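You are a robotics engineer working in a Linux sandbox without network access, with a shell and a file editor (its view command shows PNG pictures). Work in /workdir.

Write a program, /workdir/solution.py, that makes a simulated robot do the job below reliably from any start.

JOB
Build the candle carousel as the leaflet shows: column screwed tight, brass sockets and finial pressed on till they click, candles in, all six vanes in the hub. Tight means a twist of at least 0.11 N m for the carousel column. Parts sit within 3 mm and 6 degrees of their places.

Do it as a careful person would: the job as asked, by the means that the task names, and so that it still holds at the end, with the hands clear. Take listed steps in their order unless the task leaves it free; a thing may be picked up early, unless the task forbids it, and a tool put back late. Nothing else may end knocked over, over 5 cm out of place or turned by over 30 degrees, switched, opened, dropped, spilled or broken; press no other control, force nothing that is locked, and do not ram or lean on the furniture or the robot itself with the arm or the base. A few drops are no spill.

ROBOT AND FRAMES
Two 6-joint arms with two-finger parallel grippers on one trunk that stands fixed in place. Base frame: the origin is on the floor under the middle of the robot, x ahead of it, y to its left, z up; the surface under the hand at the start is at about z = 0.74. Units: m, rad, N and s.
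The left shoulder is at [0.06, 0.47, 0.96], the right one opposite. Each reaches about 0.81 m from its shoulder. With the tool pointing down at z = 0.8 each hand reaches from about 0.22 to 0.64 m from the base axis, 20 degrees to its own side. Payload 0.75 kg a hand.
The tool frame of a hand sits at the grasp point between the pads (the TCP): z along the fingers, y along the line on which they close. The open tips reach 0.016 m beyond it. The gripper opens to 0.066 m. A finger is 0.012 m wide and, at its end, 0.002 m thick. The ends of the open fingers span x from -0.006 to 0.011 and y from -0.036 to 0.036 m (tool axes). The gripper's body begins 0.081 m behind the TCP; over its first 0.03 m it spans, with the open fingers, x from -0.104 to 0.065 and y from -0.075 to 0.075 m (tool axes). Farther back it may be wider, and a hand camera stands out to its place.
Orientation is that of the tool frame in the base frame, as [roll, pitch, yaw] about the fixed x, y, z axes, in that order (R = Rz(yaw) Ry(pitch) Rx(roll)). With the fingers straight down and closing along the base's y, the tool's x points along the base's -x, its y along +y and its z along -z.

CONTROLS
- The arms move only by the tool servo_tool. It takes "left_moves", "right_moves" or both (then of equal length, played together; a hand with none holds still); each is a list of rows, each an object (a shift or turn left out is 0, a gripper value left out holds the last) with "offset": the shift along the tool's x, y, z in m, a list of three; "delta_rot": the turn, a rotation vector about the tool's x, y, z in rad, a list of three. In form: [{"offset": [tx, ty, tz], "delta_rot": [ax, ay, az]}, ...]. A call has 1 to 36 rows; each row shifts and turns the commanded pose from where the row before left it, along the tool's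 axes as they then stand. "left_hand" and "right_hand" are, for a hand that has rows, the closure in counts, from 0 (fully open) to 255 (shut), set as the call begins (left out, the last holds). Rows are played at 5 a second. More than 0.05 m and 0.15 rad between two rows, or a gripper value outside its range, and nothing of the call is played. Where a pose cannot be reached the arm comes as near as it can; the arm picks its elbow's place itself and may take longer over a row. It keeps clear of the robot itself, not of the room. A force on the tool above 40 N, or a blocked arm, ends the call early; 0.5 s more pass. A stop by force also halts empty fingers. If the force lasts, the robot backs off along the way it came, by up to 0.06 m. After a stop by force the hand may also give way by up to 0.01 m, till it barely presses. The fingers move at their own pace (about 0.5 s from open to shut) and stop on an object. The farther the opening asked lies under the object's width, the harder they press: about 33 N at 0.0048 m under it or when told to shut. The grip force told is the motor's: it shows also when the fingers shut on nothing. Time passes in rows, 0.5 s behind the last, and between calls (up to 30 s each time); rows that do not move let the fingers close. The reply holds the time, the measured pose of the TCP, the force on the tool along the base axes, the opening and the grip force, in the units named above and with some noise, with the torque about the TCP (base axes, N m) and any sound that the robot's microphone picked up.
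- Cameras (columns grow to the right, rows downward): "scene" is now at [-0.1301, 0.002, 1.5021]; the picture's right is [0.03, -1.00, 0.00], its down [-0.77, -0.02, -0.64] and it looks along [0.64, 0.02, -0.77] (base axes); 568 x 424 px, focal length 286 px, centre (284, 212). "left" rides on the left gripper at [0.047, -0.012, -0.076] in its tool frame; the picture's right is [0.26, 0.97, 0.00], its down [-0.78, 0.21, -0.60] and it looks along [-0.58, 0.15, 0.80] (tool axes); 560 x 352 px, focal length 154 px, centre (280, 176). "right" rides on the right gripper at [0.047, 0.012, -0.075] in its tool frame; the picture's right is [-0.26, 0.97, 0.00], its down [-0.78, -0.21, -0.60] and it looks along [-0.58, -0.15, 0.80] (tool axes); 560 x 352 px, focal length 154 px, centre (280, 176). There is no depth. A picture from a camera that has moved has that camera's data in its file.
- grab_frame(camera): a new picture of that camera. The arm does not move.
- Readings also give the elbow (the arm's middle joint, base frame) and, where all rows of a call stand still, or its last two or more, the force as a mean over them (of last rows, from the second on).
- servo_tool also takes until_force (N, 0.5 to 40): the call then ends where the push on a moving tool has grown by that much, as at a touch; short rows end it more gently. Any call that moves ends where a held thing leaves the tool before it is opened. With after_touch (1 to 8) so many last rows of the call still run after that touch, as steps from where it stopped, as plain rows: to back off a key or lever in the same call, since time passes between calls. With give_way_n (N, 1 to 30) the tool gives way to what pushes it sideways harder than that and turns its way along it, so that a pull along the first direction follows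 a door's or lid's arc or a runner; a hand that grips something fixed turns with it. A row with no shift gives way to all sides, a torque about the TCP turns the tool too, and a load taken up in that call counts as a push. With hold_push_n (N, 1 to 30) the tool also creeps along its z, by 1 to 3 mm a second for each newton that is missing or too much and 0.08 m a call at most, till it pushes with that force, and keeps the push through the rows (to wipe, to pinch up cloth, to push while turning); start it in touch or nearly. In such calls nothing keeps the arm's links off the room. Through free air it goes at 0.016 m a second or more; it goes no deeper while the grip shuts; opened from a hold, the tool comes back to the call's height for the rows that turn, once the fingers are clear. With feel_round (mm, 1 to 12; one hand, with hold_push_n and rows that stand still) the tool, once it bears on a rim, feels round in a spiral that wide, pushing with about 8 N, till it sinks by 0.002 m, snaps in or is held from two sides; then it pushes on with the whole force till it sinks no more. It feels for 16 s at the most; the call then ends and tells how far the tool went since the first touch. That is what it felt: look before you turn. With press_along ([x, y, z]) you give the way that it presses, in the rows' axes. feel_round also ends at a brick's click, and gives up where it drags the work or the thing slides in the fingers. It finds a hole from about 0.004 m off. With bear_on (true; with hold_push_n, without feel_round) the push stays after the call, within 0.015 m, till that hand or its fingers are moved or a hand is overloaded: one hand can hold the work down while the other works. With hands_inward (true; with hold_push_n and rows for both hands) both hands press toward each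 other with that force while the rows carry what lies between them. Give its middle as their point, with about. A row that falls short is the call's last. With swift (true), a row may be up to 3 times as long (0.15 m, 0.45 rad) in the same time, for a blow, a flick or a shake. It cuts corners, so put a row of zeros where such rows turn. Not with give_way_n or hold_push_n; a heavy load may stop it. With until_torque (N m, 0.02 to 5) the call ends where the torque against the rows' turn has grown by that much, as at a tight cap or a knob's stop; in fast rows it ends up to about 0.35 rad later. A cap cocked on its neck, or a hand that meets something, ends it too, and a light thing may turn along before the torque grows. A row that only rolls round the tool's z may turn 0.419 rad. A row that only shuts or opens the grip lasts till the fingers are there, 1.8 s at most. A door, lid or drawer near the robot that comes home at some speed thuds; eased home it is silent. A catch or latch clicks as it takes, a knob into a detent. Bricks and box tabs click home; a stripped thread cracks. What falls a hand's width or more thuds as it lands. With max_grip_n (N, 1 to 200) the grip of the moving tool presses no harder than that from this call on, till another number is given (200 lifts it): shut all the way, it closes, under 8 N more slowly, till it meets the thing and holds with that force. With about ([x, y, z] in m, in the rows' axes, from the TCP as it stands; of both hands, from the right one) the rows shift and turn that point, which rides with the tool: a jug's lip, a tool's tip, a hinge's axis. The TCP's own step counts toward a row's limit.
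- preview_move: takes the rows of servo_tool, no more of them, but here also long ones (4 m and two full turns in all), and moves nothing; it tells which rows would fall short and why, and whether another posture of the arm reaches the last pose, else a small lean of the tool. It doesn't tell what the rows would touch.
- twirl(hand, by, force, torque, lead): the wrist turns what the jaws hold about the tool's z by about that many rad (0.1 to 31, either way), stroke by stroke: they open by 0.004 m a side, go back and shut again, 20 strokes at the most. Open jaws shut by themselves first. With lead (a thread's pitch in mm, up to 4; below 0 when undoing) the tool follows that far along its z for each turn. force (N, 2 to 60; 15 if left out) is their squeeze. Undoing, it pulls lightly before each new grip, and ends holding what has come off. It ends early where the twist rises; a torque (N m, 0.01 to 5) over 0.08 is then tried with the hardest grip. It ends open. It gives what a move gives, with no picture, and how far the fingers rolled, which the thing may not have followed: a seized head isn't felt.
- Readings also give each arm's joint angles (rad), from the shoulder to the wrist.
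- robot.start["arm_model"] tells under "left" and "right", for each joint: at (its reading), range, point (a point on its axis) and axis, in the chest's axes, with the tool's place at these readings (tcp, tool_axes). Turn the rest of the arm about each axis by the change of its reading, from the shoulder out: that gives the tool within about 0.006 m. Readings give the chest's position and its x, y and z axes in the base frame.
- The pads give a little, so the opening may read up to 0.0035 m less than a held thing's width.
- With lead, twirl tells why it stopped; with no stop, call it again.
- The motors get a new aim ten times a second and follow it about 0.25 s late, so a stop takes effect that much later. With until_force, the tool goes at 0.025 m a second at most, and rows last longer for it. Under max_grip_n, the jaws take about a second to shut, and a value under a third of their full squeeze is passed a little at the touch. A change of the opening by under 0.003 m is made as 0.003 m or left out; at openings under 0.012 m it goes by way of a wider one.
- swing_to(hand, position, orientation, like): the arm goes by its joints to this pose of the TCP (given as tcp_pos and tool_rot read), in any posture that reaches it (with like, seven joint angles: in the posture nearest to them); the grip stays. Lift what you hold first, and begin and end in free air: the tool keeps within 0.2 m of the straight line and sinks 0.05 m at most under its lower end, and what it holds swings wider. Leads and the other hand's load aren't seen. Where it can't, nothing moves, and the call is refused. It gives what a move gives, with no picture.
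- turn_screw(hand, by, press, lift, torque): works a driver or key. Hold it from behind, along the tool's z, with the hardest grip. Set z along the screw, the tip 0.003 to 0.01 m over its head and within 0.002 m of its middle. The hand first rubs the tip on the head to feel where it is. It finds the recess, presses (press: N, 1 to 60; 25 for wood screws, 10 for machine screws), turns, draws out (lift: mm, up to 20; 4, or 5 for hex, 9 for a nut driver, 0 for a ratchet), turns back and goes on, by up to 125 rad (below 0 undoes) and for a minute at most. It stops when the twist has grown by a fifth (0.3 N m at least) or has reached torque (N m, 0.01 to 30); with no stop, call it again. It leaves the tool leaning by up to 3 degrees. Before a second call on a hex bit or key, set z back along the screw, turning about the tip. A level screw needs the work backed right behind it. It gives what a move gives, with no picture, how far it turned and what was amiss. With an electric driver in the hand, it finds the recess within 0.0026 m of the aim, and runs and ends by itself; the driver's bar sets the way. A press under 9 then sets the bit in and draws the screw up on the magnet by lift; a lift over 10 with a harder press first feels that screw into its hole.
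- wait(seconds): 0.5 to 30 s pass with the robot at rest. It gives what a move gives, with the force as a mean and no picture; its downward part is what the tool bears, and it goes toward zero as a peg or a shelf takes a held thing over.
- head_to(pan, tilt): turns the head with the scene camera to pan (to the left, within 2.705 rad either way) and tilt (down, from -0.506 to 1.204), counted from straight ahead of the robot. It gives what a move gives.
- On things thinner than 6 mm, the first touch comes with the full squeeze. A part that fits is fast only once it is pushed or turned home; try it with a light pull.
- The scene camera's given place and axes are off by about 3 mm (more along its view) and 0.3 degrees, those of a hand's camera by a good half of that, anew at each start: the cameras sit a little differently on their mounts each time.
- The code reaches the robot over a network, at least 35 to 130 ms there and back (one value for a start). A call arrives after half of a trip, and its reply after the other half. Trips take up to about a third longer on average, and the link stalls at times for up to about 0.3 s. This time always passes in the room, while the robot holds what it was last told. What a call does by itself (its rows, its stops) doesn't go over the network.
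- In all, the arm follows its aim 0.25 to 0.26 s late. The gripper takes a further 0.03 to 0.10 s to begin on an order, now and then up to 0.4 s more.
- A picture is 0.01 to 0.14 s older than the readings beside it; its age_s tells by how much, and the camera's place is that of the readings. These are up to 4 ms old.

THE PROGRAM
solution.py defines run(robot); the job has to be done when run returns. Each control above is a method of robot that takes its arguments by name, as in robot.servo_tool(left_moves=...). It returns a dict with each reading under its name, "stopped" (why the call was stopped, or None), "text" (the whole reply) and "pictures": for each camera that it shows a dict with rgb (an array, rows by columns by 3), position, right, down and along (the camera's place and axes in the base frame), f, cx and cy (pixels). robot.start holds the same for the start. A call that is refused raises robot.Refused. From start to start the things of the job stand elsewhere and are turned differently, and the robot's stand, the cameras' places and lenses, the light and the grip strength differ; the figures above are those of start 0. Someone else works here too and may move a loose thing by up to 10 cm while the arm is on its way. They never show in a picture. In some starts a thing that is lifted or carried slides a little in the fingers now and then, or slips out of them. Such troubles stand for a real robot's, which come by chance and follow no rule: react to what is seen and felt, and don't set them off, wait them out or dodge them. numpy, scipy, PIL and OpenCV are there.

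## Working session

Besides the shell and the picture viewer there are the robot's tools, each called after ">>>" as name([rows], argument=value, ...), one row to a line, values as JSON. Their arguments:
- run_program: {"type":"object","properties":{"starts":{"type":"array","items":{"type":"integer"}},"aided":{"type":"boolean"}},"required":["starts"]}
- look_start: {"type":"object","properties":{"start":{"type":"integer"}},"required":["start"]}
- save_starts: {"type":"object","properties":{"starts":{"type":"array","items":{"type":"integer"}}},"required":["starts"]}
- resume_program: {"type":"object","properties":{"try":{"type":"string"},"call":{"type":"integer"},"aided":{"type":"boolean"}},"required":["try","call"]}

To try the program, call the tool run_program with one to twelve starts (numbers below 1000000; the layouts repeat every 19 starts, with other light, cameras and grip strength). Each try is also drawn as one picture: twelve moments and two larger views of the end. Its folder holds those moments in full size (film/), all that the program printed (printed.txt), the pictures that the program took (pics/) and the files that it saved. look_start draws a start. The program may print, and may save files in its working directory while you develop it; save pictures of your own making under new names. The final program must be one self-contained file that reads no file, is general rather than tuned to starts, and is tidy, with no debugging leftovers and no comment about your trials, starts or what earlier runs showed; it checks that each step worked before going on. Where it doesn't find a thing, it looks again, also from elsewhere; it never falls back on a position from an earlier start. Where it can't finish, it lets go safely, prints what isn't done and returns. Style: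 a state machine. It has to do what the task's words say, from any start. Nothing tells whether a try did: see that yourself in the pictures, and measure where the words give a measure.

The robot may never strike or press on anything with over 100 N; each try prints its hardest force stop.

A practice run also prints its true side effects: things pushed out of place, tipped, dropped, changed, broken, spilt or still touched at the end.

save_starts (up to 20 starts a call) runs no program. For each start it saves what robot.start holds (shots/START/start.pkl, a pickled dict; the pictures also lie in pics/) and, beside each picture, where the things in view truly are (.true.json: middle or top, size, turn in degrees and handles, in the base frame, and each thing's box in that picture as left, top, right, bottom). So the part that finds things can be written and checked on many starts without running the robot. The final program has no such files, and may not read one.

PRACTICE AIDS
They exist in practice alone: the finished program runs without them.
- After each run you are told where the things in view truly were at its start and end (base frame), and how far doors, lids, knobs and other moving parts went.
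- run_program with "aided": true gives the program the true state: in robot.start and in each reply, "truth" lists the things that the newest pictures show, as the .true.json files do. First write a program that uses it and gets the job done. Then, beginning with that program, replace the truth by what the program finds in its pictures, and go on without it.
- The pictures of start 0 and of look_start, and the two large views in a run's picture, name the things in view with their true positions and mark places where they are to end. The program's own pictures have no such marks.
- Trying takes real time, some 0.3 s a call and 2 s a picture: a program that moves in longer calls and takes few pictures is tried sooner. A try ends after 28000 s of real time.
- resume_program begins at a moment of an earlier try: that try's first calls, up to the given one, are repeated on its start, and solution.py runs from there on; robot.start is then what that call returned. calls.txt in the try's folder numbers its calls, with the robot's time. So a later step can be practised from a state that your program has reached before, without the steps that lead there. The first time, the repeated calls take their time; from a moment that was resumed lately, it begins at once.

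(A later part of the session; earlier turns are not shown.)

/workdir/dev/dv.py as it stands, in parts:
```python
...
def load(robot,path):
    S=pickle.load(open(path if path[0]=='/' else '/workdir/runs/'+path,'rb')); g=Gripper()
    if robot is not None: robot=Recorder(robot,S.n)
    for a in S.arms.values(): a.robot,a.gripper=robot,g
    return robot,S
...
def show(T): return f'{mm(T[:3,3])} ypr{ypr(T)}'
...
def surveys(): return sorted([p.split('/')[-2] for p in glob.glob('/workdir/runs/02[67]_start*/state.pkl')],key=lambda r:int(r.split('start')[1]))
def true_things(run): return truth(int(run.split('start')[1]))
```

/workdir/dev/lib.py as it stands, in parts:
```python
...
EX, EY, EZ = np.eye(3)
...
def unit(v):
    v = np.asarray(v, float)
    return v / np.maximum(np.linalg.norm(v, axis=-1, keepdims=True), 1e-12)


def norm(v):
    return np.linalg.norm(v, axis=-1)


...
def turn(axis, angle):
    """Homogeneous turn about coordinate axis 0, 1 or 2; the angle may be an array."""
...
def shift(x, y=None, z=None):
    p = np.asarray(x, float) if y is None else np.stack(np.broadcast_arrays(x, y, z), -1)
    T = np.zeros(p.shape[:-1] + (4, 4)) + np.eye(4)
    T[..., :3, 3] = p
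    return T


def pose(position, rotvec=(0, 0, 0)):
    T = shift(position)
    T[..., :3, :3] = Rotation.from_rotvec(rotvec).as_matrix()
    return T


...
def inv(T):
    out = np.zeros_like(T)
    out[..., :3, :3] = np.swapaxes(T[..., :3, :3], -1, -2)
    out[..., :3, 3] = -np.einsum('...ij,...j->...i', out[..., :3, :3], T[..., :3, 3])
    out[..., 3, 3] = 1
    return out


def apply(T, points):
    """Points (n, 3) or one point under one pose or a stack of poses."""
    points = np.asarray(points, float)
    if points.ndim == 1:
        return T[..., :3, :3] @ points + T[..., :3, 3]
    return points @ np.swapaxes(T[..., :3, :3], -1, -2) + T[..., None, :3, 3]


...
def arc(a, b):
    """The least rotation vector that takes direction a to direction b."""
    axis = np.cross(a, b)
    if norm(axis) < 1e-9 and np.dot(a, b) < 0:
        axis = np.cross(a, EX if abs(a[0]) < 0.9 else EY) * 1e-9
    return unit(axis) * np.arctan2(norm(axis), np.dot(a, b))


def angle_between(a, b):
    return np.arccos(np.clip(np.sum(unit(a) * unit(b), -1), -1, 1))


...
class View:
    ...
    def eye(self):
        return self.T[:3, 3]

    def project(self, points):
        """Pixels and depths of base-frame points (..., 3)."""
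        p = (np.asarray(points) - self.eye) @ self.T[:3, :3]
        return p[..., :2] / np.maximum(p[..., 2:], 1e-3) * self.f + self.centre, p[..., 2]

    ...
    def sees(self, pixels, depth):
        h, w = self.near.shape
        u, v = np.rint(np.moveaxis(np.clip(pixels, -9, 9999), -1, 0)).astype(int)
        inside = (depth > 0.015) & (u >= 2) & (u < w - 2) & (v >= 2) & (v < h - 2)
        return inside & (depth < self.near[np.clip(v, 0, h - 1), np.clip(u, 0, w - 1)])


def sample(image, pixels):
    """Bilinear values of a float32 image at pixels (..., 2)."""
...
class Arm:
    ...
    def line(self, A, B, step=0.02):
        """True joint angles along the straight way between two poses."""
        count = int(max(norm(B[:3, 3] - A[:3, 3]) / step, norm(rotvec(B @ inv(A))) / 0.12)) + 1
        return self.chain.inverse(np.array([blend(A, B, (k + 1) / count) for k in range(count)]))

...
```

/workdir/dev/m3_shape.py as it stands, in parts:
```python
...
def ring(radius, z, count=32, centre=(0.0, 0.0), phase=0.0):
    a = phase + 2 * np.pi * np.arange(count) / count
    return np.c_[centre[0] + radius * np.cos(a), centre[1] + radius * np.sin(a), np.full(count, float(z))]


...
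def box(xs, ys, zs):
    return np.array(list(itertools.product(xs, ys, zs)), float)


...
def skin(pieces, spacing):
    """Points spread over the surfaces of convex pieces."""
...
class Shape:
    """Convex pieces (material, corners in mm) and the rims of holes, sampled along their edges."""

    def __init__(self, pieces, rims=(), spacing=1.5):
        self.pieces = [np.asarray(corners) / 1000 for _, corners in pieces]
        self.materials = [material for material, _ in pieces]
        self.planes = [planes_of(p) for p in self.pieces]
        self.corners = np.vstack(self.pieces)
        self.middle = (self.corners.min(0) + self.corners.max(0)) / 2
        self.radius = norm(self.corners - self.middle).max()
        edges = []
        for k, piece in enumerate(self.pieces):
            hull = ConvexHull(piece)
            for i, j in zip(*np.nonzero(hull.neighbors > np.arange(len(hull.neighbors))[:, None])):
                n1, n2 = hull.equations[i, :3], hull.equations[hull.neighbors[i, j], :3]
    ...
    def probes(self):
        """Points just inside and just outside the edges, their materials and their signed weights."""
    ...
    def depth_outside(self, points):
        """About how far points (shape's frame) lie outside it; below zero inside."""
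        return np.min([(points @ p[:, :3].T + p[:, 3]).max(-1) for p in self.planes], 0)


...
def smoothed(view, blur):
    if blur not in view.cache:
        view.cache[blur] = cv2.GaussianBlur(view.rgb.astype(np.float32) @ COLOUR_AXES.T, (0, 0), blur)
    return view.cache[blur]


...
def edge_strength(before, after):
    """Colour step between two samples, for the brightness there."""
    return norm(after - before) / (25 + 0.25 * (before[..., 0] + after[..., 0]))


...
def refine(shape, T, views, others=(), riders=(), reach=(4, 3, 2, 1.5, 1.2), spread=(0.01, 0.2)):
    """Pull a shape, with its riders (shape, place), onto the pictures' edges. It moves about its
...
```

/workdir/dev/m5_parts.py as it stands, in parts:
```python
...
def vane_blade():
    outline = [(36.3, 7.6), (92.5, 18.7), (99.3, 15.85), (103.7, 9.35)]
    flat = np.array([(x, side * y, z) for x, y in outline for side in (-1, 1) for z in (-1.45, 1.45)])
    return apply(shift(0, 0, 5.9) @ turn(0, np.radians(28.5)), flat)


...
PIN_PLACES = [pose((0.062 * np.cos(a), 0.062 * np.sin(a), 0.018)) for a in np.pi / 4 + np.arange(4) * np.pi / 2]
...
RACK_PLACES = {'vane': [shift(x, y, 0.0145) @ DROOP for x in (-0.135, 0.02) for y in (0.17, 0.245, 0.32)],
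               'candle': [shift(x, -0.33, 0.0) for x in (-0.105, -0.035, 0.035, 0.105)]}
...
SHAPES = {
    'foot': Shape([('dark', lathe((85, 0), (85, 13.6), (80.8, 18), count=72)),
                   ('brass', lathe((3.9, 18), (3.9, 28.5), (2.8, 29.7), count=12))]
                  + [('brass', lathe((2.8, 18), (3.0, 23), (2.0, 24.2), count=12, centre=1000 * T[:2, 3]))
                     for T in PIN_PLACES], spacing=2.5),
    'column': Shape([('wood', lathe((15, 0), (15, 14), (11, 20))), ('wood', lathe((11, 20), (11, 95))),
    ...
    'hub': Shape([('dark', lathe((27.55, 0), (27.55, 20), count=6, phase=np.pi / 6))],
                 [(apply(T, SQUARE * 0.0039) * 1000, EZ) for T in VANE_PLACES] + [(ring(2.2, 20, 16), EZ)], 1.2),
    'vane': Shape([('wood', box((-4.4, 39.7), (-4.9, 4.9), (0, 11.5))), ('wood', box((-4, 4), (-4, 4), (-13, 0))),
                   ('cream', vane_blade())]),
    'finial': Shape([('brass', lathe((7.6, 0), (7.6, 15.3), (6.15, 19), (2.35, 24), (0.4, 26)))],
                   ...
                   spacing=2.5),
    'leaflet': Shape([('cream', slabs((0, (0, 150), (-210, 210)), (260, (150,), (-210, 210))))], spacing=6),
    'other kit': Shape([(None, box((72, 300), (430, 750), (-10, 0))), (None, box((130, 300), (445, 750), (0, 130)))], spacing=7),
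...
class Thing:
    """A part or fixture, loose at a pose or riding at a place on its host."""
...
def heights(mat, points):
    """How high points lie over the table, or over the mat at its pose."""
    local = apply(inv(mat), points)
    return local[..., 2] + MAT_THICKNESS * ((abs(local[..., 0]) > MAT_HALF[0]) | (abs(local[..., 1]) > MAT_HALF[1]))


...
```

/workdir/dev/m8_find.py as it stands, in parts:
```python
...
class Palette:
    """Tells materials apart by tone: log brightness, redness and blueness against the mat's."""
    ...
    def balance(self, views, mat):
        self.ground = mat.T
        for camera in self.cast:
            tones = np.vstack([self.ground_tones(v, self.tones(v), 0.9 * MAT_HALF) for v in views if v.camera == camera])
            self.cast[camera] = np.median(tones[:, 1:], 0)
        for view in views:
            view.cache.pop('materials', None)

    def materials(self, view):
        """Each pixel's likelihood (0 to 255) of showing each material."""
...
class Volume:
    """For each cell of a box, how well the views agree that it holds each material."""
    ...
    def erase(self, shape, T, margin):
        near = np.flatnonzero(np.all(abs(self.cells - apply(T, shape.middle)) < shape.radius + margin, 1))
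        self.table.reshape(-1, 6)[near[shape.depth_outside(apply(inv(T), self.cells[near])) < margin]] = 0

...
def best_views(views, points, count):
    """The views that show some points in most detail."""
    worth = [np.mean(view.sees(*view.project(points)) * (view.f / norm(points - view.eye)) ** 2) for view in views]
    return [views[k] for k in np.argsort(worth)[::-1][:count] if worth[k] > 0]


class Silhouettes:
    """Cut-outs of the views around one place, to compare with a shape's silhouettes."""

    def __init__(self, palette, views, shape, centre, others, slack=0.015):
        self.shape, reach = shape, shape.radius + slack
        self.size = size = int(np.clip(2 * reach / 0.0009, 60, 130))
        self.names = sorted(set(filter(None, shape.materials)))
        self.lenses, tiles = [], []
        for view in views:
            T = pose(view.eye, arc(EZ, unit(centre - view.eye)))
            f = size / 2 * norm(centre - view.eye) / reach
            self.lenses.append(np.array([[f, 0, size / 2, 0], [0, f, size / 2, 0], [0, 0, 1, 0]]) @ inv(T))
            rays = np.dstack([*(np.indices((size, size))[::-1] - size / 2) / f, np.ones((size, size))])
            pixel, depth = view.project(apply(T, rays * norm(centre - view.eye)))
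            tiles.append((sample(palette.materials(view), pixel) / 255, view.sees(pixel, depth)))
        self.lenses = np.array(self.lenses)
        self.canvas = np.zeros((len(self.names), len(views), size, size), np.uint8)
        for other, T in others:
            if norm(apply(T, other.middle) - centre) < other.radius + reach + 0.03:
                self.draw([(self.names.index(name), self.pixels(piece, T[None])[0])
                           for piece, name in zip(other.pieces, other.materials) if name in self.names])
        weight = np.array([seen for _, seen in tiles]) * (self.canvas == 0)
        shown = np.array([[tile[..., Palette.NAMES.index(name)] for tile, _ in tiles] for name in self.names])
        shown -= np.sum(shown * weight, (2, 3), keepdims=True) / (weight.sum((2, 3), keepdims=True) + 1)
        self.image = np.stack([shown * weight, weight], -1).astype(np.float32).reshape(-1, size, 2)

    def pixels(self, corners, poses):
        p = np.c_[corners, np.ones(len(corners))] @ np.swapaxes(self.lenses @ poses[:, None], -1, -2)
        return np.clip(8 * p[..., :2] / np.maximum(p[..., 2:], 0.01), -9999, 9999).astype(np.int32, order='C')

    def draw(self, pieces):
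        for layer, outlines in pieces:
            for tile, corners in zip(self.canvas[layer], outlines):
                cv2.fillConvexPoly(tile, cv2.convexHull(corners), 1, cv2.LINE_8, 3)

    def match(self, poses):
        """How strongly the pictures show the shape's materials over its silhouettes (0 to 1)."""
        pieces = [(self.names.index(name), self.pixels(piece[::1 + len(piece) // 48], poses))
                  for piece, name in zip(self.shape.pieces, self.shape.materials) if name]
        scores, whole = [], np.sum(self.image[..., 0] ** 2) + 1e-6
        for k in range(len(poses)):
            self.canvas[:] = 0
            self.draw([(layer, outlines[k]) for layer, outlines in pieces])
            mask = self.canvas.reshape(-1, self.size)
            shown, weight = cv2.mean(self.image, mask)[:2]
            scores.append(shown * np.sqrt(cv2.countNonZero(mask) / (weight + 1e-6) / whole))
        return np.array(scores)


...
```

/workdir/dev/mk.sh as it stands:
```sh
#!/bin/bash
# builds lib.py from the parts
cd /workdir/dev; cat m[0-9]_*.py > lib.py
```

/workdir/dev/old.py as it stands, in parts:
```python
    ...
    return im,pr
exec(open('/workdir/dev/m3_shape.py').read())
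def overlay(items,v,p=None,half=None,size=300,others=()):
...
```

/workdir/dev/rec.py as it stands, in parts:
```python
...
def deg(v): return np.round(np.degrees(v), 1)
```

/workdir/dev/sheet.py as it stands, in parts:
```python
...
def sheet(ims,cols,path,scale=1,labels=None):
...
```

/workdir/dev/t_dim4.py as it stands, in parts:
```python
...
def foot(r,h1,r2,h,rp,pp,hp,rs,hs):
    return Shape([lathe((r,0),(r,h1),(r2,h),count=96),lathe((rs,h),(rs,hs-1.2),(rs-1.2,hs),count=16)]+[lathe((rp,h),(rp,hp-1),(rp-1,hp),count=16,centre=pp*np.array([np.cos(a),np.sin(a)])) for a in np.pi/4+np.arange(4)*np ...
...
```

```bash
cd /workdir/dev; python3 - <<'EOF'
s=open('m8_find.py').read()
a=s.index("class Silhouettes:")
s=s[:a]+'''class Silhouettes:
    """Cut-outs of the views around one place, to compare with a shape's silhouettes."""

    def __init__(self, palette, views, shape, centre, others, reach):
        self.shape, self.size = shape, int(np.clip(2 * reach / 0.0009, 60, 130))
        self.names = sorted(set(filter(None, shape.materials)))
        size, layers, lenses, tiles = self.size, [Palette.NAMES.index(name) for name in self.names], [], []
        for view in views:
            T, f = pose(view.eye, arc(EZ, unit(centre - view.eye))), size / 2 * norm(centre - view.eye) / reach
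            lenses.append(np.array([[f, 0, size / 2, 0], [0, f, size / 2, 0], [0, 0, 1, 0]]) @ inv(T))
            rays = np.dstack([*(np.indices((size, size))[::-1] - size / 2) / f, np.ones((size, size))])
            pixel, depth = view.project(apply(T, rays * norm(centre - view.eye)))
            colour = [sample(smoothed(view, 0.6), pixel + step) for step in ((-.8, 0), (.8, 0), (0, -.8), (0, .8))]
            edges = edge_strength(*colour[:2]) ** 2 + edge_strength(*colour[2:]) ** 2
            tiles.append((*sample(palette.materials(view), pixel).transpose(2, 0, 1)[layers] / 255,
                          edges / (edges + 0.25 ** 2), view.sees(pixel, depth)))
        *shown, edges, seen = np.swapaxes(tiles, 0, 1)
        self.lenses, self.canvas = np.array(lenses), np.zeros(np.shape(shown), np.uint8)
        for other, T in others:
            self.draw([(self.names.index(name), self.pixels(piece, T[None])[0])
                       for piece, name in zip(other.pieces, other.materials) if name in self.names])
        weight = seen * (self.canvas == 0)
        shown = shown - np.sum(shown * weight, (2, 3), keepdims=True) / (weight.sum((2, 3), keepdims=True) + 1)
        self.image = np.stack([shown * weight, edges * weight, weight], -1).astype(np.float32).reshape(-1, size, 3)

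    def pixels(self, corners, poses):
        p = np.c_[corners, np.ones(len(corners))] @ np.swapaxes(self.lenses @ poses[:, None], -1, -2)
        return np.clip(8 * p[..., :2] / np.maximum(p[..., 2:], 0.01), -9999, 9999).astype(np.int32, order='C')

    def draw(self, pieces):
        for layer, outlines in pieces:
            for tile, corners in zip(self.canvas[layer], outlines):
                cv2.fillConvexPoly(tile, cv2.convexHull(corners), 1, cv2.LINE_8, 3)

    def match(self, poses):
        """How well the pictures show the shape's materials over its silhouettes and edges around them (0 to 1)."""
        pieces = [(self.names.index(name), self.pixels(piece[::1 + len(piece) // 48], poses))
                  for piece, name in zip(self.shape.pieces, self.shape.materials) if name]
        scores, whole = [], np.sum(self.image[..., 0] ** 2) + 1e-6
        for k in range(len(poses)):
            self.canvas[:] = 0
            self.draw([(layer, outlines[k]) for layer, outlines in pieces])
            mask = self.canvas.reshape(-1, self.size)
            shown, _, weight, _ = cv2.mean(self.image, mask)
            _, edges, rim, _ = cv2.mean(self.image, mask - cv2.erode(mask, None))
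            scores.append(0.6 * shown * np.sqrt(cv2.countNonZero(mask) / (weight + 1e-6) / whole) + 0.4 * edges / (rim + 0.05))
        return np.array(scores)


def climb(poses, judge, centre, spread, rng, counts, trials):
    """Improve many poses by trial, going on with fewer and fewer of the best. `judge` mends and scores them."""
    poses, scores = judge(poses)
    for k, count in enumerate(counts):
        keep = np.argsort(-scores)[:count]
        poses, scores = poses[keep], scores[keep]
        for _ in range(max(1, trials // len(keep))):
            change = rng.normal(size=(len(keep), 6)) * (rng.random((len(keep), 6)) < 0.5) * spread * 0.35 ** (k / len(counts))
            middle = apply(poses, centre)
            tried, tried_scores = judge(pose(middle + change[:, :3], change[:, 3:]) @ shift(-middle) @ poses)
            better = tried_scores > scores
            poses[better], scores[better] = tried[better], tried_scores[better]
    return poses[np.argsort(-scores)]


def distinct(shape, poses, angle):
    """The first of each group of poses that are turned alike."""
    keys = poses[:, :3, 2]
    if shape.order:
        spin = shape.order * np.arctan2(poses[:, 1, 0], poses[:, 0, 0])
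        keys = np.c_[keys, np.cos(spin) / shape.order, np.sin(spin) / shape.order]
    kept = []
    while len(poses):
        kept.append(poses[0])
        apart = norm(keys - keys[0]) > angle
        poses, keys = poses[apart], keys[apart]
    return np.array(kept)


class Search:
    """Looks for parts that lie about within a box."""

    def __init__(self, palette, views, mat, known, low, high, rng):
        self.palette, self.views, self.mat, self.rng = palette, views, mat, rng
        self.volume, self.known = Volume(palette, views, low, high, 0.003), []
        for thing in known:
            self.explain(thing.shape, thing.T)

    def explain(self, shape, T):
        self.volume.erase(shape, T, 0.005)
        self.known.append((shape, T))

    def grounded(self, shape, poses, float_up_to):
        gap = heights(self.mat.T, apply(poses, shape.skin[::len(shape.skin) // 150 + 1])).min(1)
        lift = np.clip(gap, 0, float_up_to)
        return shift(0, 0, lift - gap) @ poses

    def guesses(self, shape, cells, counts):
        """Poses in which the shape might rest with its main material at the cells, the likeliest first."""
        def judge(poses):
            poses = self.grounded(shape, poses, 0)
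            return poses, self.volume.match(shape, poses)

        rng, hull = self.rng, ConvexHull(shape.corners)
        a, b, c = np.moveaxis(shape.corners[hull.simplices], 1, 0)
        area = norm(np.cross(b - a, c - a))
        down = hull.equations[rng.choice(len(area), len(cells), p=area / area.sum()), :3]
        down[::8] = -EZ
        poses = turn(2, rng.uniform(0, 2 * np.pi, len(cells))) @ turn(1, np.arccos(np.clip(-down[:, 2], -1, 1))) \\
            @ turn(2, -np.arctan2(down[:, 1], down[:, 0]))
        points, names, weights = shape.probes
        inner = rng.choice(points[(weights > 0) & (names == shape.materials[0])], len(cells))
        poses = shift(cells - np.einsum('nij,nj->ni', poses[:, :3, :3], inner)) @ poses
        spread = np.array([0.007, 0.007, 0, 0, 0, 0.007 / shape.radius + 0.07])
        return climb(poses, judge, shape.middle, spread, rng, counts, 3000)

    def leads(self, shape):
        """Rough poses for one place after another where the part may be, the likeliest first."""
        mass = self.volume.table[..., Palette.NAMES.index(shape.materials[0])]
        mass = np.maximum(mass - ndimage.uniform_filter(mass, (25, 25, 1)), 0).ravel().astype(float) ** 2 + 1e-12
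        while mass.max() > 0.002:
            cells = self.volume.cells[self.rng.choice(len(mass), 6000, p=mass / mass.sum())]
            best = self.guesses(shape, cells, [2000, 1000, 300])[0]
            near = np.flatnonzero(norm(self.volume.cells[:, :2] - apply(best, shape.middle)[:2]) < shape.radius + 0.02)
            near = near[shape.depth_outside(apply(inv(best), self.volume.cells[near])) < 0.012]
            cells = self.volume.cells[self.rng.choice(near, 1500, p=(mass[near] + 1e-12) / np.sum(mass[near] + 1e-12))]
            poses = self.guesses(shape, cells, [1000, 700, 500, 500])
            mass[near] = 0
            poses = np.concatenate([[best], poses])
            yield distinct(shape, poses[norm(apply(poses, shape.middle) - apply(best, shape.middle)) < shape.radius], 0.15)[:100]

    def fit(self, shape, poses):
        """The pose near some rough ones that the pictures bear out best."""
        def likely(poses):
            return silhouettes.match(poses) - 3 * (apply(poses, shape.middle)[:, 2] - centre[2]) - 0.03 * (poses[:, 2, 2] < -0.7)

        def judge(poses):
            poses = self.grounded(shape, poses, 0.016)
            return poses, likely(poses)

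        centre, reach = apply(poses[0], shape.middle), 1.25 * shape.radius + 0.01
        views = best_views(self.views, apply(poses[0], shape.probes[0]), 9)
        near = [(other, T) for other, T in self.known if other.depth_outside(apply(inv(T), centre)) < reach + 0.03]
        silhouettes = Silhouettes(self.palette, views, shape, centre, near, reach)
        spread = np.repeat([0.003, 0.08 + 0.003 / shape.radius], 3)
        poses = climb(poses, judge, shape.middle, spread, self.rng, [30, 20, 12, 8, 6], 130)
        fits = [refine(shape, T, views, near, reach=(3, 2.5, 2, 1.5, 1.2)) for T in distinct(shape, poses, 0.06)[:4]]
        for fit, cover in zip(fits, likely(np.array([fit.T for fit in fits]))):
            fit.cover = cover
        return max(fits, key=lambda fit: fit.cover + fit.score)
'''
open('m8_find.py','w').write(s)
s=open('m3_shape.py').read()
s=s.replace('''    """Convex pieces (material, corners in mm) and the rims of holes, sampled along their edges."""

    def __init__(self, pieces, rims=(), spacing=1.5):
''','''    """Convex pieces (material, corners in mm) and the rims of holes, sampled along their edges.
    It looks the same at `order` turns about its z axis; at every turn if that is 0."""

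    def __init__(self, pieces, rims=(), spacing=1.5, order=0):
        self.order = order
''')
open('m3_shape.py','w').write(s)
s=open('m5_parts.py').read()
s=s.replace("for T in PIN_PLACES], spacing=2.5)","for T in PIN_PLACES], spacing=2.5, order=4)").replace("[(ring(2.2, 20, 16), EZ)], 1.2)","[(ring(2.2, 20, 16), EZ)], 1.2, order=6)")
s=s.replace("""Shape([('wood', box((-4.4, 39.7), (-4.9, 4.9), (0, 11.5))), ('wood', box((-4, 4), (-4, 4), (-13, 0))),
                   ('cream', vane_blade())])""","""Shape([('cream', vane_blade()), ('wood', box((-4.4, 39.7), (-4.9, 4.9), (0, 11.5))),
                   ('wood', box((-4, 4), (-4, 4), (-13, 0)))], order=1)""")
open('m5_parts.py','w').write(s)
EOF
sh mk.sh; cat > t_leaf.py <<'EOF'
from dv import *
ims=[]
for run in surveys():
    _,S=load(None,f'/tmp/S_{run}.pkl'); V=S.V; mat=Thing('mat',S.mat); pal=Palette(); t0=time.time(); pal.balance(V,mat); rng=np.random.default_rng(0)
    c=mat.T[:3,3]; vol=Volume(pal,V,c+[.1,-.6,-.01],c+[.5,.6,.26],.01); sh=SHAPES['leaflet']; n=3000
    P=mat.T@shift(rng.uniform(.15,.32,n),rng.uniform(-.35,.35,n),-.01)@turn(2,rng.uniform(-.3,.3,n))
    T=climb(P,lambda p:(p,vol.match(sh,p)),np.zeros(3),np.array([.02,.02,0,0,0,.06]),rng,[200,50,10],600)[0]
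    f=refine(sh,T,V,reach=(8,6,4,3,2,1.5),spread=(.02,.02,1e-4,1e-4,1e-4,.1)); g=refine(sh,f.T,V,reach=(6,4,3,2,1.5))
    print(run,show(inv(mat.T)@T),round(vol.match(sh,T[None])[0],2),show(inv(mat.T)@f.T),round(f.score,2),show(inv(f.T)@g.T),round(g.score,2),round(time.time()-t0,1),pal.cast['scene'].round(2))
    pickle.dump(f.T,open(f'/tmp/L_{run}.pkl','wb')); ims.append(draw(V[0],[(sh,f.T)],2,size=100))
sheet(ims[:8],4,'/workdir/v/a.png')
EOF
python3 t_leaf.py
```

```text
027_start0 [216.9 -68.7 -10. ] ypr[ 8.1 -0.  -0. ] 0.34 [215.8 -67.4  -9.8] ypr[ 7.3 -0.   0. ] 0.63 [-1.1  0.   1.7] ypr[-0.   0.  -0.1] 0.67 1.6 [ 0.14 -0.4 ]
026_start1 [233.7 -43.1 -10. ] ypr[-10.7  -0.    0. ] 0.3 [235.8 -38.   -9.9] ypr[-10.3   0.   -0. ] 0.47 [-1.1 -0.1  2.1] ypr[ 0.3 -0.2  0. ] 0.5 1.6 [ 0.09 -0.39]
027_start2 [225.6  73.8 -10. ] ypr[-4.  0.  0.] 0.38 [227.7  69.6  -9.9] ypr[-5.5  0.  -0. ] 0.57 [-0.7 -0.1  1.3] ypr[-0.1 -1.6 -0.2] 0.61 1.7 [ 0.09 -0.41]
026_start3 [216.6 -31.8 -10. ] ypr[-7. -0.  0.] 0.31 [213.1 -31.8  -9.9] ypr[-8.4  0.   0. ] 0.61 [-1.1 -0.6  1.6] ypr[-0.  -0.8 -0.2] 0.63 1.6 [ 0.12 -0.4 ]
026_start4 [200.   -6.2 -10. ] ypr[0.3 0.  0. ] 0.37 [205.2   0.6  -9.9] ypr[0. 0. 0.] 0.6 [-1.1  0.5  2. ] ypr[0.1 0.7 0.2] 0.63 1.6 [ 0.13 -0.44]
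027_start5 [235.3  51.5 -10. ] ypr[-10.7  -0.   -0. ] 0.36 [233.4  50.5  -9.9] ypr[-9.9 -0.  -0. ] 0.63 [-1.  -0.6  1.6] ypr[ 0.  -0.6  0.1] 0.69 1.6 [ 0.1  -0.35]
026_start7 [224.1 -15.7 -10. ] ypr[ 2.4 -0.   0. ] 0.37 [222.1 -19.5 -10. ] ypr[1.1 0.  0. ] 0.65 [-0.7  0.1  0.9] ypr[-0.  -0.6 -0. ] 0.65 1.6 [ 0.1 -0.4]
027_start8 [219.5 -63.5 -10. ] ypr[ 0.9 -0.   0. ] 0.36 [222.6 -60.2  -9.9] ypr[ 2.1 -0.   0. ] 0.57 [-0.8  0.3  1.3] ypr[ 0.  -0.4  0. ] 0.6 1.5 [ 0.12 -0.43]
026_start9 [229.    8.1 -10. ] ypr[0.7 0.  0. ] 0.33 [231.2   2.4  -9.9] ypr[1.2 0.  0. ] 0.63 [-0.9 -0.2  1.3] ypr[-0.1 -1.7 -0.1] 0.69 1.5 [ 0.1  -0.45]
027_start10 [255.4  32.5 -10. ] ypr[ 4.  0. -0.] 0.35 [249.3  35.4  -9.9] ypr[ 2.5  0.  -0. ] 0.57 [-1.4  0.4  2.4] ypr[-0.1 -0.3 -0.2] 0.65 1.8 [ 0.09 -0.44]
027_start12 [227.5   1.9 -10. ] ypr[-4.2 -0.   0. ] 0.38 [226.9   4.9  -9.9] ypr[-4.8 -0.   0. ] 0.6 [-0.9 -0.4  1.5] ypr[-0.1 -1.1 -0.1] 0.67 1.6 [ 0.15 -0.46]
027_start13 [ 239.9 -145.6  -10. ] ypr[7.5 0.  0. ] 0.27 [ 243.8 -143.7  -10. ] ypr[ 9.6  0.  -0. ] 0.37 [-1.3  1.8  2. ] ypr[ 0.1 -0.2  0.2] 0.38 1.6 [ 0.13 -0.45]
026_start18 [234.8  38.3 -10. ] ypr[-3.3 -0.   0. ] 0.29 [235.8  37.   -9.9] ypr[-4.  0.  0.] 0.64 [-0.5 -0.8  0.8] ypr[-0.1 -1.  -0.1] 0.66 1.6 [ 0.03 -0.36]
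```

View /workdir/v/a.png

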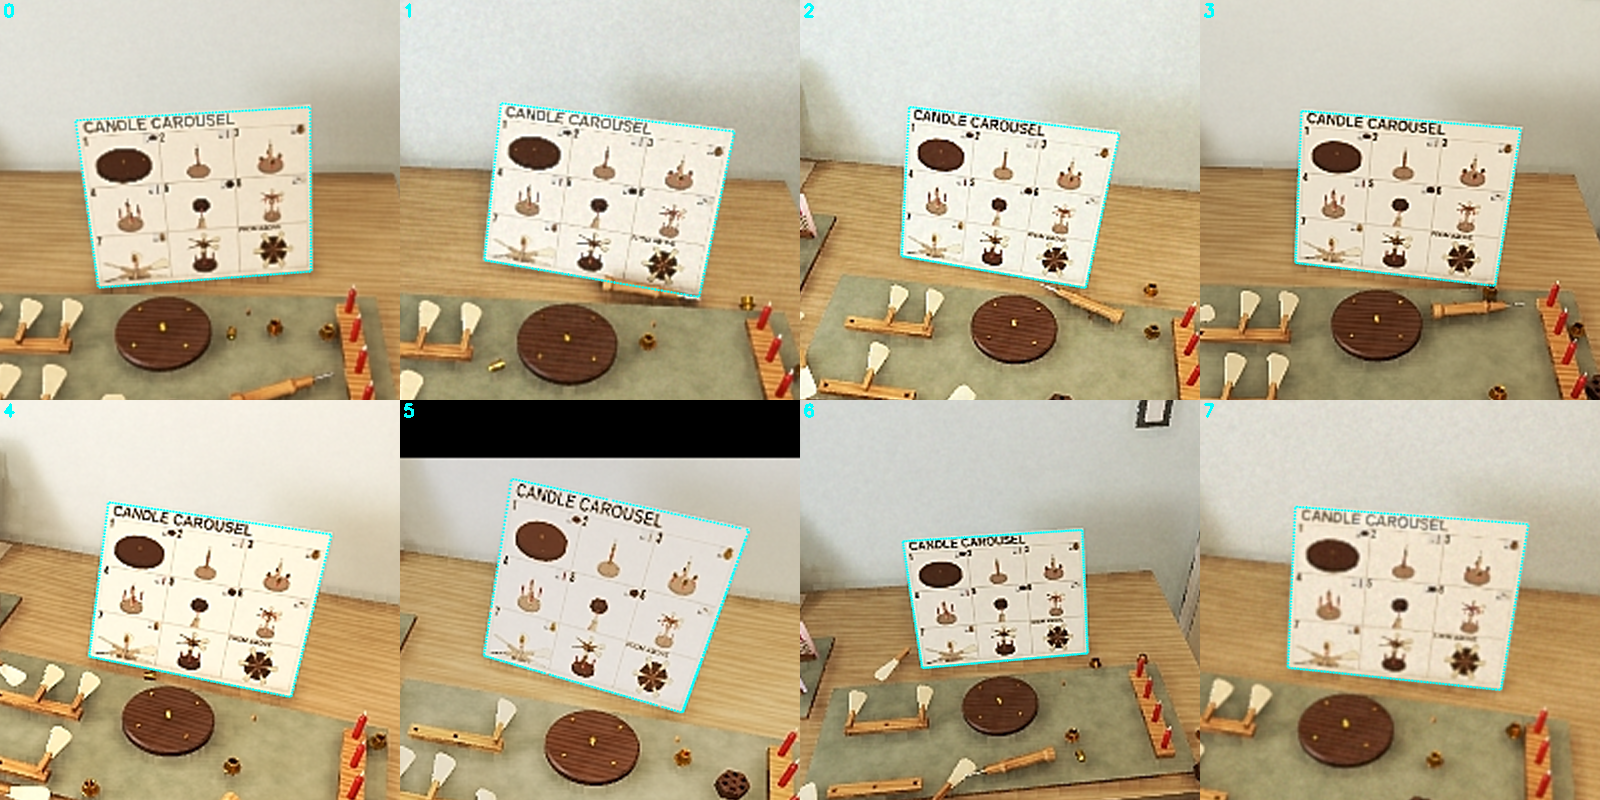

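```bash
cd /workdir/dev; sed -i "s|slabs((0, (0, 150), (-210, 210)), (260, (150,), (-210, 210)))|slabs((1.5, (0, 150), (-210, 210)), (261, (150,), (-210, 210)))|" m5_parts.py; sh mk.sh; cat > t_det1.py <<'EOF'
from dv import *
NAME={'column':'column','vane':'vane','socket':'socket','hub':'hub','foot':'foot','candle':'chime','finial':'finial'}
for run in surveys()[int(sys.argv[1])::int(sys.argv[2])]:
    _,S=load(None,f'/tmp/S_{run}.pkl'); V=S.V; mat=Thing('mat',S.mat); pal=Palette(); t0=time.time(); pal.balance(V,mat); rng=np.random.default_rng(0)
    c=mat.T[:3,3]; se=Search(pal,V[1:],mat,[Thing('racks',np.eye(4),mat),Thing('foot',S.foot),Thing('other kit',np.eye(4),mat),Thing('leaflet',pickle.load(open(f'/tmp/L_{run}.pkl','rb')))],c+[-.24,-.6,-.009],c+[.29,.58,.039],rng)
    tr=true_things(run); ft=[t for t in tr if 'foot' in t['name']][0]; off=S.foot[:3,3]-[*ft['centre'][:2],.751]
    print(run); out=[]
    for kind,n in (('hub',1),('vane',6),('column',1),('socket',4),('finial',1)):
        sh=SHAPES[kind]; t1=time.time(); F=[]
        if kind=='vane':
            for T in RACK_PLACES[kind]:
                f=refine(sh,mat.T@T,best_views(V[1:],apply(mat.T@T,sh.probes[0]),9),se.known); f.cover=se.volume.match(sh,f.T[None])[0]
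                if f.score>.4: F.append(f); se.explain(sh,f.T)
        k=len(F)
        for g in itertools.islice(se.leads(sh),n-k+(4 if kind=='column' else 2)):
            F.append(se.fit(sh,g))
            if F[-1].score>.5 and kind!='socket': se.explain(sh,F[-1].T)
        for i,f in enumerate(F): f.rank=i-k
        F.sort(key=lambda f:-f.score-f.cover*(kind!='vane')); line=[]
        for k,f in enumerate(F[:n+1]):
            m=apply(f.T,sh.middle)-off; ts=[t for t in tr if NAME[kind] in t['name']]; t=min(ts,key=lambda t:norm(m-t['centre'])) if ts else None
            e=norm(m-t['centre'])*1000 if t else 99
            if f.rank<0 and e<5: line.append('R')
            else: line.append(('| ' if k==n else '')+f"#{f.rank} {f.cover*100:.0f}/{f.score*100:.0f}"+(f" e{e:.0f} t{deg(angle_between(f.T[:3,2],EZ)):.0f}/{t['tilt']}" if e<25 else f" ?t{deg(angle_between(f.T[:3,2],EZ)):.0f}"))
            if k<n: se.explain(sh,f.T); out.append((kind,f.T,f.score))
        print(f'  {kind}',', '.join(line))
    pickle.dump(out,open(f'/tmp/D_{run}.pkl','wb')); print('  ',round(time.time()-t0),'s')
EOF
(python3 t_det1.py 0 2 > /tmp/o0 2>&1 & python3 t_det1.py 1 2 > /tmp/o1 2>&1; wait); cat /tmp/o0 /tmp/o1
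```

```text
027_start0
  hub #0 76/84 e1 t0/0, | #2 18/15 ?t6
  vane R, R, R, R, #0 79/75 e2 t18/17, R, | #1 37/46 ?t20
  column #0 74/71 e3 t91/91, | #4 44/29 ?t90
  socket #5 82/75 e1 t1/0, #4 82/75 e1 t1/0, #2 76/69 e4 t3/0, #3 76/66 e4 t5/0, | #1 79/54 e1 t55/0
  finial #0 88/71 ?t89, | #2 68/49 ?t86
   37 s
027_start2
  hub #0 73/69 e1 t1/0, | #2 38/19 ?t121
  vane R, R, R, #1 66/65 e1 t18/17, #0 63/62 e2 t36/34, #2 76/61 e1 t18/17, | #3 44/28 ?t26
  column #0 70/60 e1 t91/91, | #3 44/30 ?t92
  socket #1 78/56 ?t1, #4 78/55 ?t1, #3 78/55 ?t1, #2 75/56 e1 t2/0, | #0 75/49 e1 t0/0
  finial #2 75/47 ?t92, | #0 75/47 ?t92
   40 s
026_start4
  hub #0 70/68 e3 t0/0, | #1 34/14 ?t11
  vane R, #1 70/71 e3 t18/17, R, #0 65/63 e4 t29/29, R, #4 43/36 ?t29, | #3 26/22 ?t92
  column #0 68/58 e2 t94/94, | #4 43/29 ?t92
  socket #1 82/66 e3 t2/0, #3 81/61 e2 t2/0, #5 81/60 e2 t1/0, #0 80/61 e1 t2/0, | #4 81/49 e4 t124/0
  finial #0 81/55 ?t88, | #2 68/41 ?t82
   35 s
026_start7
  hub #0 71/68 e4 t16/16, | #1 16/17 ?t94
  vane R, R, #3 79/69 e4 t29/31, #1 75/68 e2 t16/17, #2 59/65 e6 t34/31, #0 63/65 e6 t34/33, | #4 36/43 ?t9
  column #0 74/66 e2 t91/91, | #1 44/32 ?t91
  socket #5 77/70 e2 t1/0, #0 76/61 e2 t7/9, #1 76/60 e4 t6/0, #4 74/59 ?t7, | #2 73/59 ?t7
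  finial #0 85/59 ?t91, | #1 43/47 ?t85
   41 s
026_start9
  hub #0 73/79 e3 t21/21, | #1 32/26 ?t67
  vane R, R, R, R, R, #0 61/65 e4 t31/31, | #2 37/40 ?t85
  column #0 64/53 e3 t91/91, | #1 49/24 ?t90
  socket #1 81/73 e2 t2/0, #5 78/73 ?t2, #2 84/65 e2 t60/61, #3 84/65 e2 t60/61, | #0 82/65 e2 t59/61
  finial #0 78/61 ?t90, | #1 66/40 ?t122
   38 s
027_start12
  hub #0 65/58 e2 t0/0, | #2 18/52 e2 t180/0
  vane R, R, R, #0 77/64 e1 t17/17, #1 68/60 e2 t38/37, #4 41/29 ?t18, | #2 43/29 ?t157
  column #0 66/59 e0 t91/91, | #2 44/20 ?t92
  socket #1 78/57 e1 t0/0, #4 78/54 ?t109, #0 77/54 ?t109, #2 78/54 ?t109, | #5 78/53 ?t108
  finial #2 75/49 ?t92, | #0 74/49 ?t93
   31 s
026_start18
  hub #0 77/85 e2 t0/0, | #2 35/17 ?t10
  vane R, R, R, #0 70/55 e3 t27/29, #1 55/48 e3 t83/85, #3 40/35 ?t116, | #4 19/25 ?t92
  column #0 71/66 e1 t89/89, | #1 45/35 ?t92
  socket #1 77/73 ?t1, #2 78/70 e4 t1/0, #4 78/64 e3 t7/9, #3 76/60 e3 t8/9, | #5 71/61 e4 t1/0
  finial #0 86/68 ?t90, | #1 66/44 ?t87
   30 s
026_start1
  hub #0 73/79 e2 t0/0, | #2 25/18 ?t65
  vane R, R, R, R, #1 76/60 e3 t17/17, #0 66/52 e6 t33/34, | #2 34/28 ?t12
  column #0 64/58 e3 t91/91, | #2 54/27 ?t91
  socket #0 81/67 e2 t1/0, #3 79/55 e4 t61/63, #1 79/55 e5 t63/63, #4 79/55 e4 t62/63, | #5 79/55 e4 t61/63
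  finial #0 78/57 ?t87, | #2 69/46 ?t84
   37 s
026_start3
  hub #0 68/60 e2 t4/0, | #1 41/24 ?t22
  vane R, R, R, R, #0 74/72 e2 t18/17, #2 53/62 e2 t12/13, | #3 36/26 ?t88
  column #0 71/67 e1 t91/91, | #3 65/34 ?t87
  socket #1 80/66 ?t2, #0 81/65 ?t2, #2 77/65 e1 t2/0, #5 76/54 e1 t66/68, | #3 76/49 ?t137
  finial #0 83/63 ?t85, | #2 65/38 ?t96
   33 s
027_start5
  hub #0 77/81 e1 t0/0, | #2 20/19 ?t172
  vane R, R, #4 17/72 e2 t4/3, R, #2 76/67 e2 t5/6, #1 54/65 e3 t32/34, | #3 22/24 e12 t68/34
  column #0 65/61 e2 t93/93, | #2 44/30 ?t90
  socket #0 82/73 e0 t2/0, #4 81/69 e1 t110/109, #2 81/69 e1 t110/109, #1 81/69 e1 t110/109, | #3 79/59 e2 t2/0
  finial #0 84/70 ?t89, | #1 72/48 ?t114
   35 s
027_start8
  hub #0 74/64 e0 t0/0, | #2 22/14 ?t25
  vane R, R, #0 69/61 e2 t32/31, R, #1 68/60 e2 t33/31, R, | #3 28/32 e6 t34/31
  column #3 56/47 e2 t91/91, | #0 56/46 e2 t91/91
  socket #3 77/55 e1 t0/0, #4 77/54 e1 t1/0, #5 77/54 e1 t1/0, #2 77/54 e1 t1/0, | #0 77/50 e1 t1/0
  finial #1 76/52 ?t90, | #2 75/35 ?t83
   34 s
027_start10
  hub #0 76/74 e1 t0/0, | #1 41/46 ?t100
  vane R, R, R, R, R, #0 78/59 e2 t31/30, | #1 35/31 ?t66
  column #2 81/48 e2 t98/98, | #4 63/48 e2 t98/98
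  socket #1 79/64 ?t1, #5 79/59 e2 t110/109, #3 79/59 e2 t111/109, #0 79/58 e2 t111/109, | #2 79/57 e3 t99/109
  finial #0 85/60 ?t90, | #1 69/48 ?t86
   32 s
027_start13
  hub #0 75/73 e1 t14/14, | #2 19/23 ?t131
  vane R, R, #0 79/73 e1 t16/17, R, R, #1 43/59 e2 t85/85, | #2 40/40 ?t137
  column #0 71/57 e1 t91/91, | #4 42/32 ?t92
  socket #2 82/64 ?t2, #1 82/64 ?t2, #3 78/60 e1 t2/0, #5 80/48 ?t25, | #4 80/45 ?t41
  finial #0 81/69 ?t90, | #1 68/39 ?t79
   35 s
```

```bash
cd /workdir/dev; python3 - <<'EOF'
s=open('m8_find.py').read()
a=s.index("    def leads(self, shape):"); b=s.index("        def likely(poses):")
s=s[:a]+'''    def leads(self, shape):
        """Cells of one place after another where the part may be, the likeliest first."""
        cells, untried = self.volume.cells, np.ones(len(self.volume.cells))
        while True:
            mass = self.volume.table[..., Palette.NAMES.index(shape.materials[0])].astype(float)
            mass = np.maximum(mass - ndimage.uniform_filter(mass, (25, 25, 1)), 0).ravel() ** 2 + 1e-12
            if np.max(mass * untried) < 0.002:
                return
            best = self.guesses(shape, cells[self.rng.choice(len(mass), 6000, p=mass * untried / (mass @ untried))], [2000, 1000, 300])[0]
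            near = np.flatnonzero(norm(cells[:, :2] - apply(best, shape.middle)[:2]) < shape.radius + 0.02)
            near = near[shape.depth_outside(apply(inv(best), cells[near])) < 0.012]
            untried[near] = 1e-6
            yield cells[self.rng.choice(near, 1500, p=mass[near] / mass[near].sum())]

    def find(self, kinds, seeds=()):
        """Fits for as many of these kinds of part (all of one material) as can be seen."""
        wanted, found, doubtful = list(kinds), [], []

        def accept(fit, least):
            middle = apply(fit.T, SHAPES[fit.kind].middle)
            apart = all(shape.depth_outside(apply(inv(T), middle)) > 0 for shape, T in self.known)
            if fit.kind in wanted and fit.worth > least and apart:
                wanted.remove(fit.kind)
                found.append(fit)
                self.explain(SHAPES[fit.kind], fit.T)

        for kind, T in seeds:
            if self.volume.match(SHAPES[kind], T[None])[0] > 0.08:
                accept(self.fit(kind, T[None], ()), 1.1)
        for cells in itertools.islice(self.leads(SHAPES[kinds[0]]), len(wanted) + 5 if wanted else 0):
            fits = [self.fit(kind, self.guesses(SHAPES[kind], cells, [1000, 700, 500, 500])) for kind in sorted(set(kinds))]
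            doubtful.append(max(fits, key=lambda fit: fit.worth))
            accept(doubtful[-1], 1.15)
            if not wanted:
                break
        for fit in sorted(doubtful, key=lambda fit: -fit.worth):
            accept(fit, 0.92)
        self.doubtful = doubtful
        return found

    def fit(self, kind, poses, counts=(30, 20, 12, 8, 6)):
        """The pose near some rough ones that the pictures bear out best."""
'''+s[b:]
s=s.replace('''        centre, reach = apply(poses[0], shape.middle), 1.25 * shape.radius + 0.01
''','''        shape = SHAPES[kind]
        centre, reach = apply(poses[0], shape.middle), 1.25 * shape.radius + 0.01
        poses = distinct(shape, poses[norm(apply(poses, shape.middle) - centre) < shape.radius], 0.15)[:100]
''').replace("self.rng, [30, 20, 12, 8, 6], 130)","self.rng, counts, 130)")
s=s.replace('''            fit.cover = cover
        return max(fits, key=lambda fit: fit.cover + fit.score)''','''            fit.kind, fit.worth = kind, fit.score + cover
        return max(fits, key=lambda fit: fit.worth)''')
open('m8_find.py','w').write(s)
EOF
sh mk.sh; cat > t_det1.py <<'EOF'
from dv import *
NAME={'column':'column','vane':'vane','socket':'socket','hub':'hub','foot':'foot','candle':'chime','finial':'finial'}
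for run in (surveys()[int(sys.argv[1])::int(sys.argv[2])] if len(sys.argv[1])<3 else sys.argv[1:]):
    _,S=load(None,f'/tmp/S_{run}.pkl'); V=S.V; mat=Thing('mat',S.mat); pal=Palette(); t0=time.time(); pal.balance(V,mat); rng=np.random.default_rng(0)
    c=mat.T[:3,3]; se=Search(pal,V[1:],mat,[Thing('racks',np.eye(4),mat),Thing('foot',S.foot),Thing('other kit',np.eye(4),mat),Thing('leaflet',pickle.load(open(f'/tmp/L_{run}.pkl','rb')))],c+[-.24,-.6,-.009],c+[.29,.58,.039],rng)
    tr=true_things(run); ft=[t for t in tr if 'foot' in t['name']][0]; off=S.foot[:3,3]-[*ft['centre'][:2],.751]
    out=[]; line=[]
    for kinds in (['hub'],['candle']*4,['vane']*6,['column'],['socket']*4+['finial']):
        F=se.find(kinds,[(kinds[0],mat.T@T) for T in RACK_PLACES.get(kinds[0],[])])
        line.append('\n  '+kinds[0]+f' ({len(se.doubtful)})'+(' MISSING' if len(F)<len(kinds) else ''))
        for f in F:
            sh=SHAPES[f.kind]; m=apply(f.T,sh.middle)-off; ts=[t for t in tr if NAME[f.kind] in t['name']]; t=min(ts,key=lambda t:norm(m-t['centre'])) if ts else None
            e=norm(m-t['centre'])*1000 if t else 99; tilt=deg(angle_between(f.T[:3,2],EZ))
            line.append(f"{f.worth*100:.0f}"+('' if e<6 and abs(tilt-t['tilt'])<5 else f"[e{e:.0f} t{tilt:.0f}/{t['tilt']}]" if e<25 else f"[{f.kind[0]}{tilt:.0f}]"))
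            out.append((f.kind,f.T,f.score))
    pickle.dump(out,open(f'/tmp/D_{run}.pkl','wb')); print(run,round(time.time()-t0),'s',' '.join(line).replace('\n',' |'))
EOF
(python3 t_det1.py 0 2 > /tmp/o0 2>&1 & python3 t_det1.py 1 2 > /tmp/o1 2>&1; wait); cat /tmp/o0 /tmp/o1
```

```text
027_start0 23 s  |  hub (1) 160  |  candle (0) 153 153 157 164  |  vane (1) 145 148 146 146 148 152  |  column (1) 146  |  socket (5) 159[f89] 146[e1 t9/0] 145 147 153[s1]
027_start2 26 s  |  hub (1) 143  |  candle (0) 117 114 131 137  |  vane (3) 145 136 151 130 124 137  |  column (1) 130  |  socket (5) 124 134[s1] 131 134 123[f92]
026_start4 32 s  |  hub (1) 139  |  candle (0) 131 142 133 151  |  vane (8) 128 138 147 145 127 145  |  column (1) 123  |  socket (6) 136 135[e3 t12/0] 140[s1] 136[f88] 127
026_start7 26 s  |  hub (1) 140  |  candle (0) 154 151 149 159  |  vane (4) 156 154 148 128 144 124  |  column (1) 140  |  socket (5) 121[e4 t110/0] 138 144[f93] 147 132[s6]
026_start9 26 s  |  hub (1) 152  |  candle (0) 153 153 148 159  |  vane (1) 144 147 146 143 148 126  |  column (1) 119  |  socket (5) 147 153 125[s57] 139[f90] 132
027_start12 23 s  |  hub (1) 124  |  candle (0) 126 115 127 135  |  vane (3) 139 141 150 126 140 129  |  column (1) 125  |  socket (5) 132[s109] 136 130 139 129[f92]
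026_start18 33 s  |  hub (1) 162  |  candle (0) 145 139 151 163  |  vane (8) 137 130 141 129 129 101  |  column (1) 137  |  socket (6) 154[f91] 149 143 127[s129] 143
026_start1 26 s  |  hub (1) 152  |  candle (0) 143 150 144 151  |  vane (2) 134 136 129 140 117 135  |  column (1) 123  |  socket (5) 149 134 135[f87] 145 123[s2]
026_start3 27 s  |  hub (1) 123[e2 t8/0]  |  candle (0) 135 132 135 144  |  vane (3) 141 152 145 147 146 116  |  column (1) 137  |  socket (5) 146[s2] 146[f86] 142 130 128
027_start5 29 s  |  hub (1) 158  |  candle (0) 147 150 147 154  |  vane (8) 138 138 157 118 141 144  |  column (1) 126  |  socket (5) 155 137 151 138[s1] 153[f89]
027_start8 40 s  |  hub (1) 139  |  candle (0) 125 117 122 135  |  vane (2) 125 127 133 133 128 130  |  column (6) 103  |  socket (10) 131 131 122[s1] 128[f90] 113
027_start10 28 s  |  hub (1) 149  |  candle (0) 133 148 146 154  |  vane (1) 120 125 128 135 132 138  |  column (4) 132  |  socket (5) 136 142[s1] 145[f90] 120[e1 t125/0] 138
027_start13 31 s  |  hub (1) 148  |  candle (0) 139 135 143 151  |  vane (7) 138 147 157 142 151 151  |  column (1) 129  |  socket (5) 145[s3] 139 144 132 154[f90]
```

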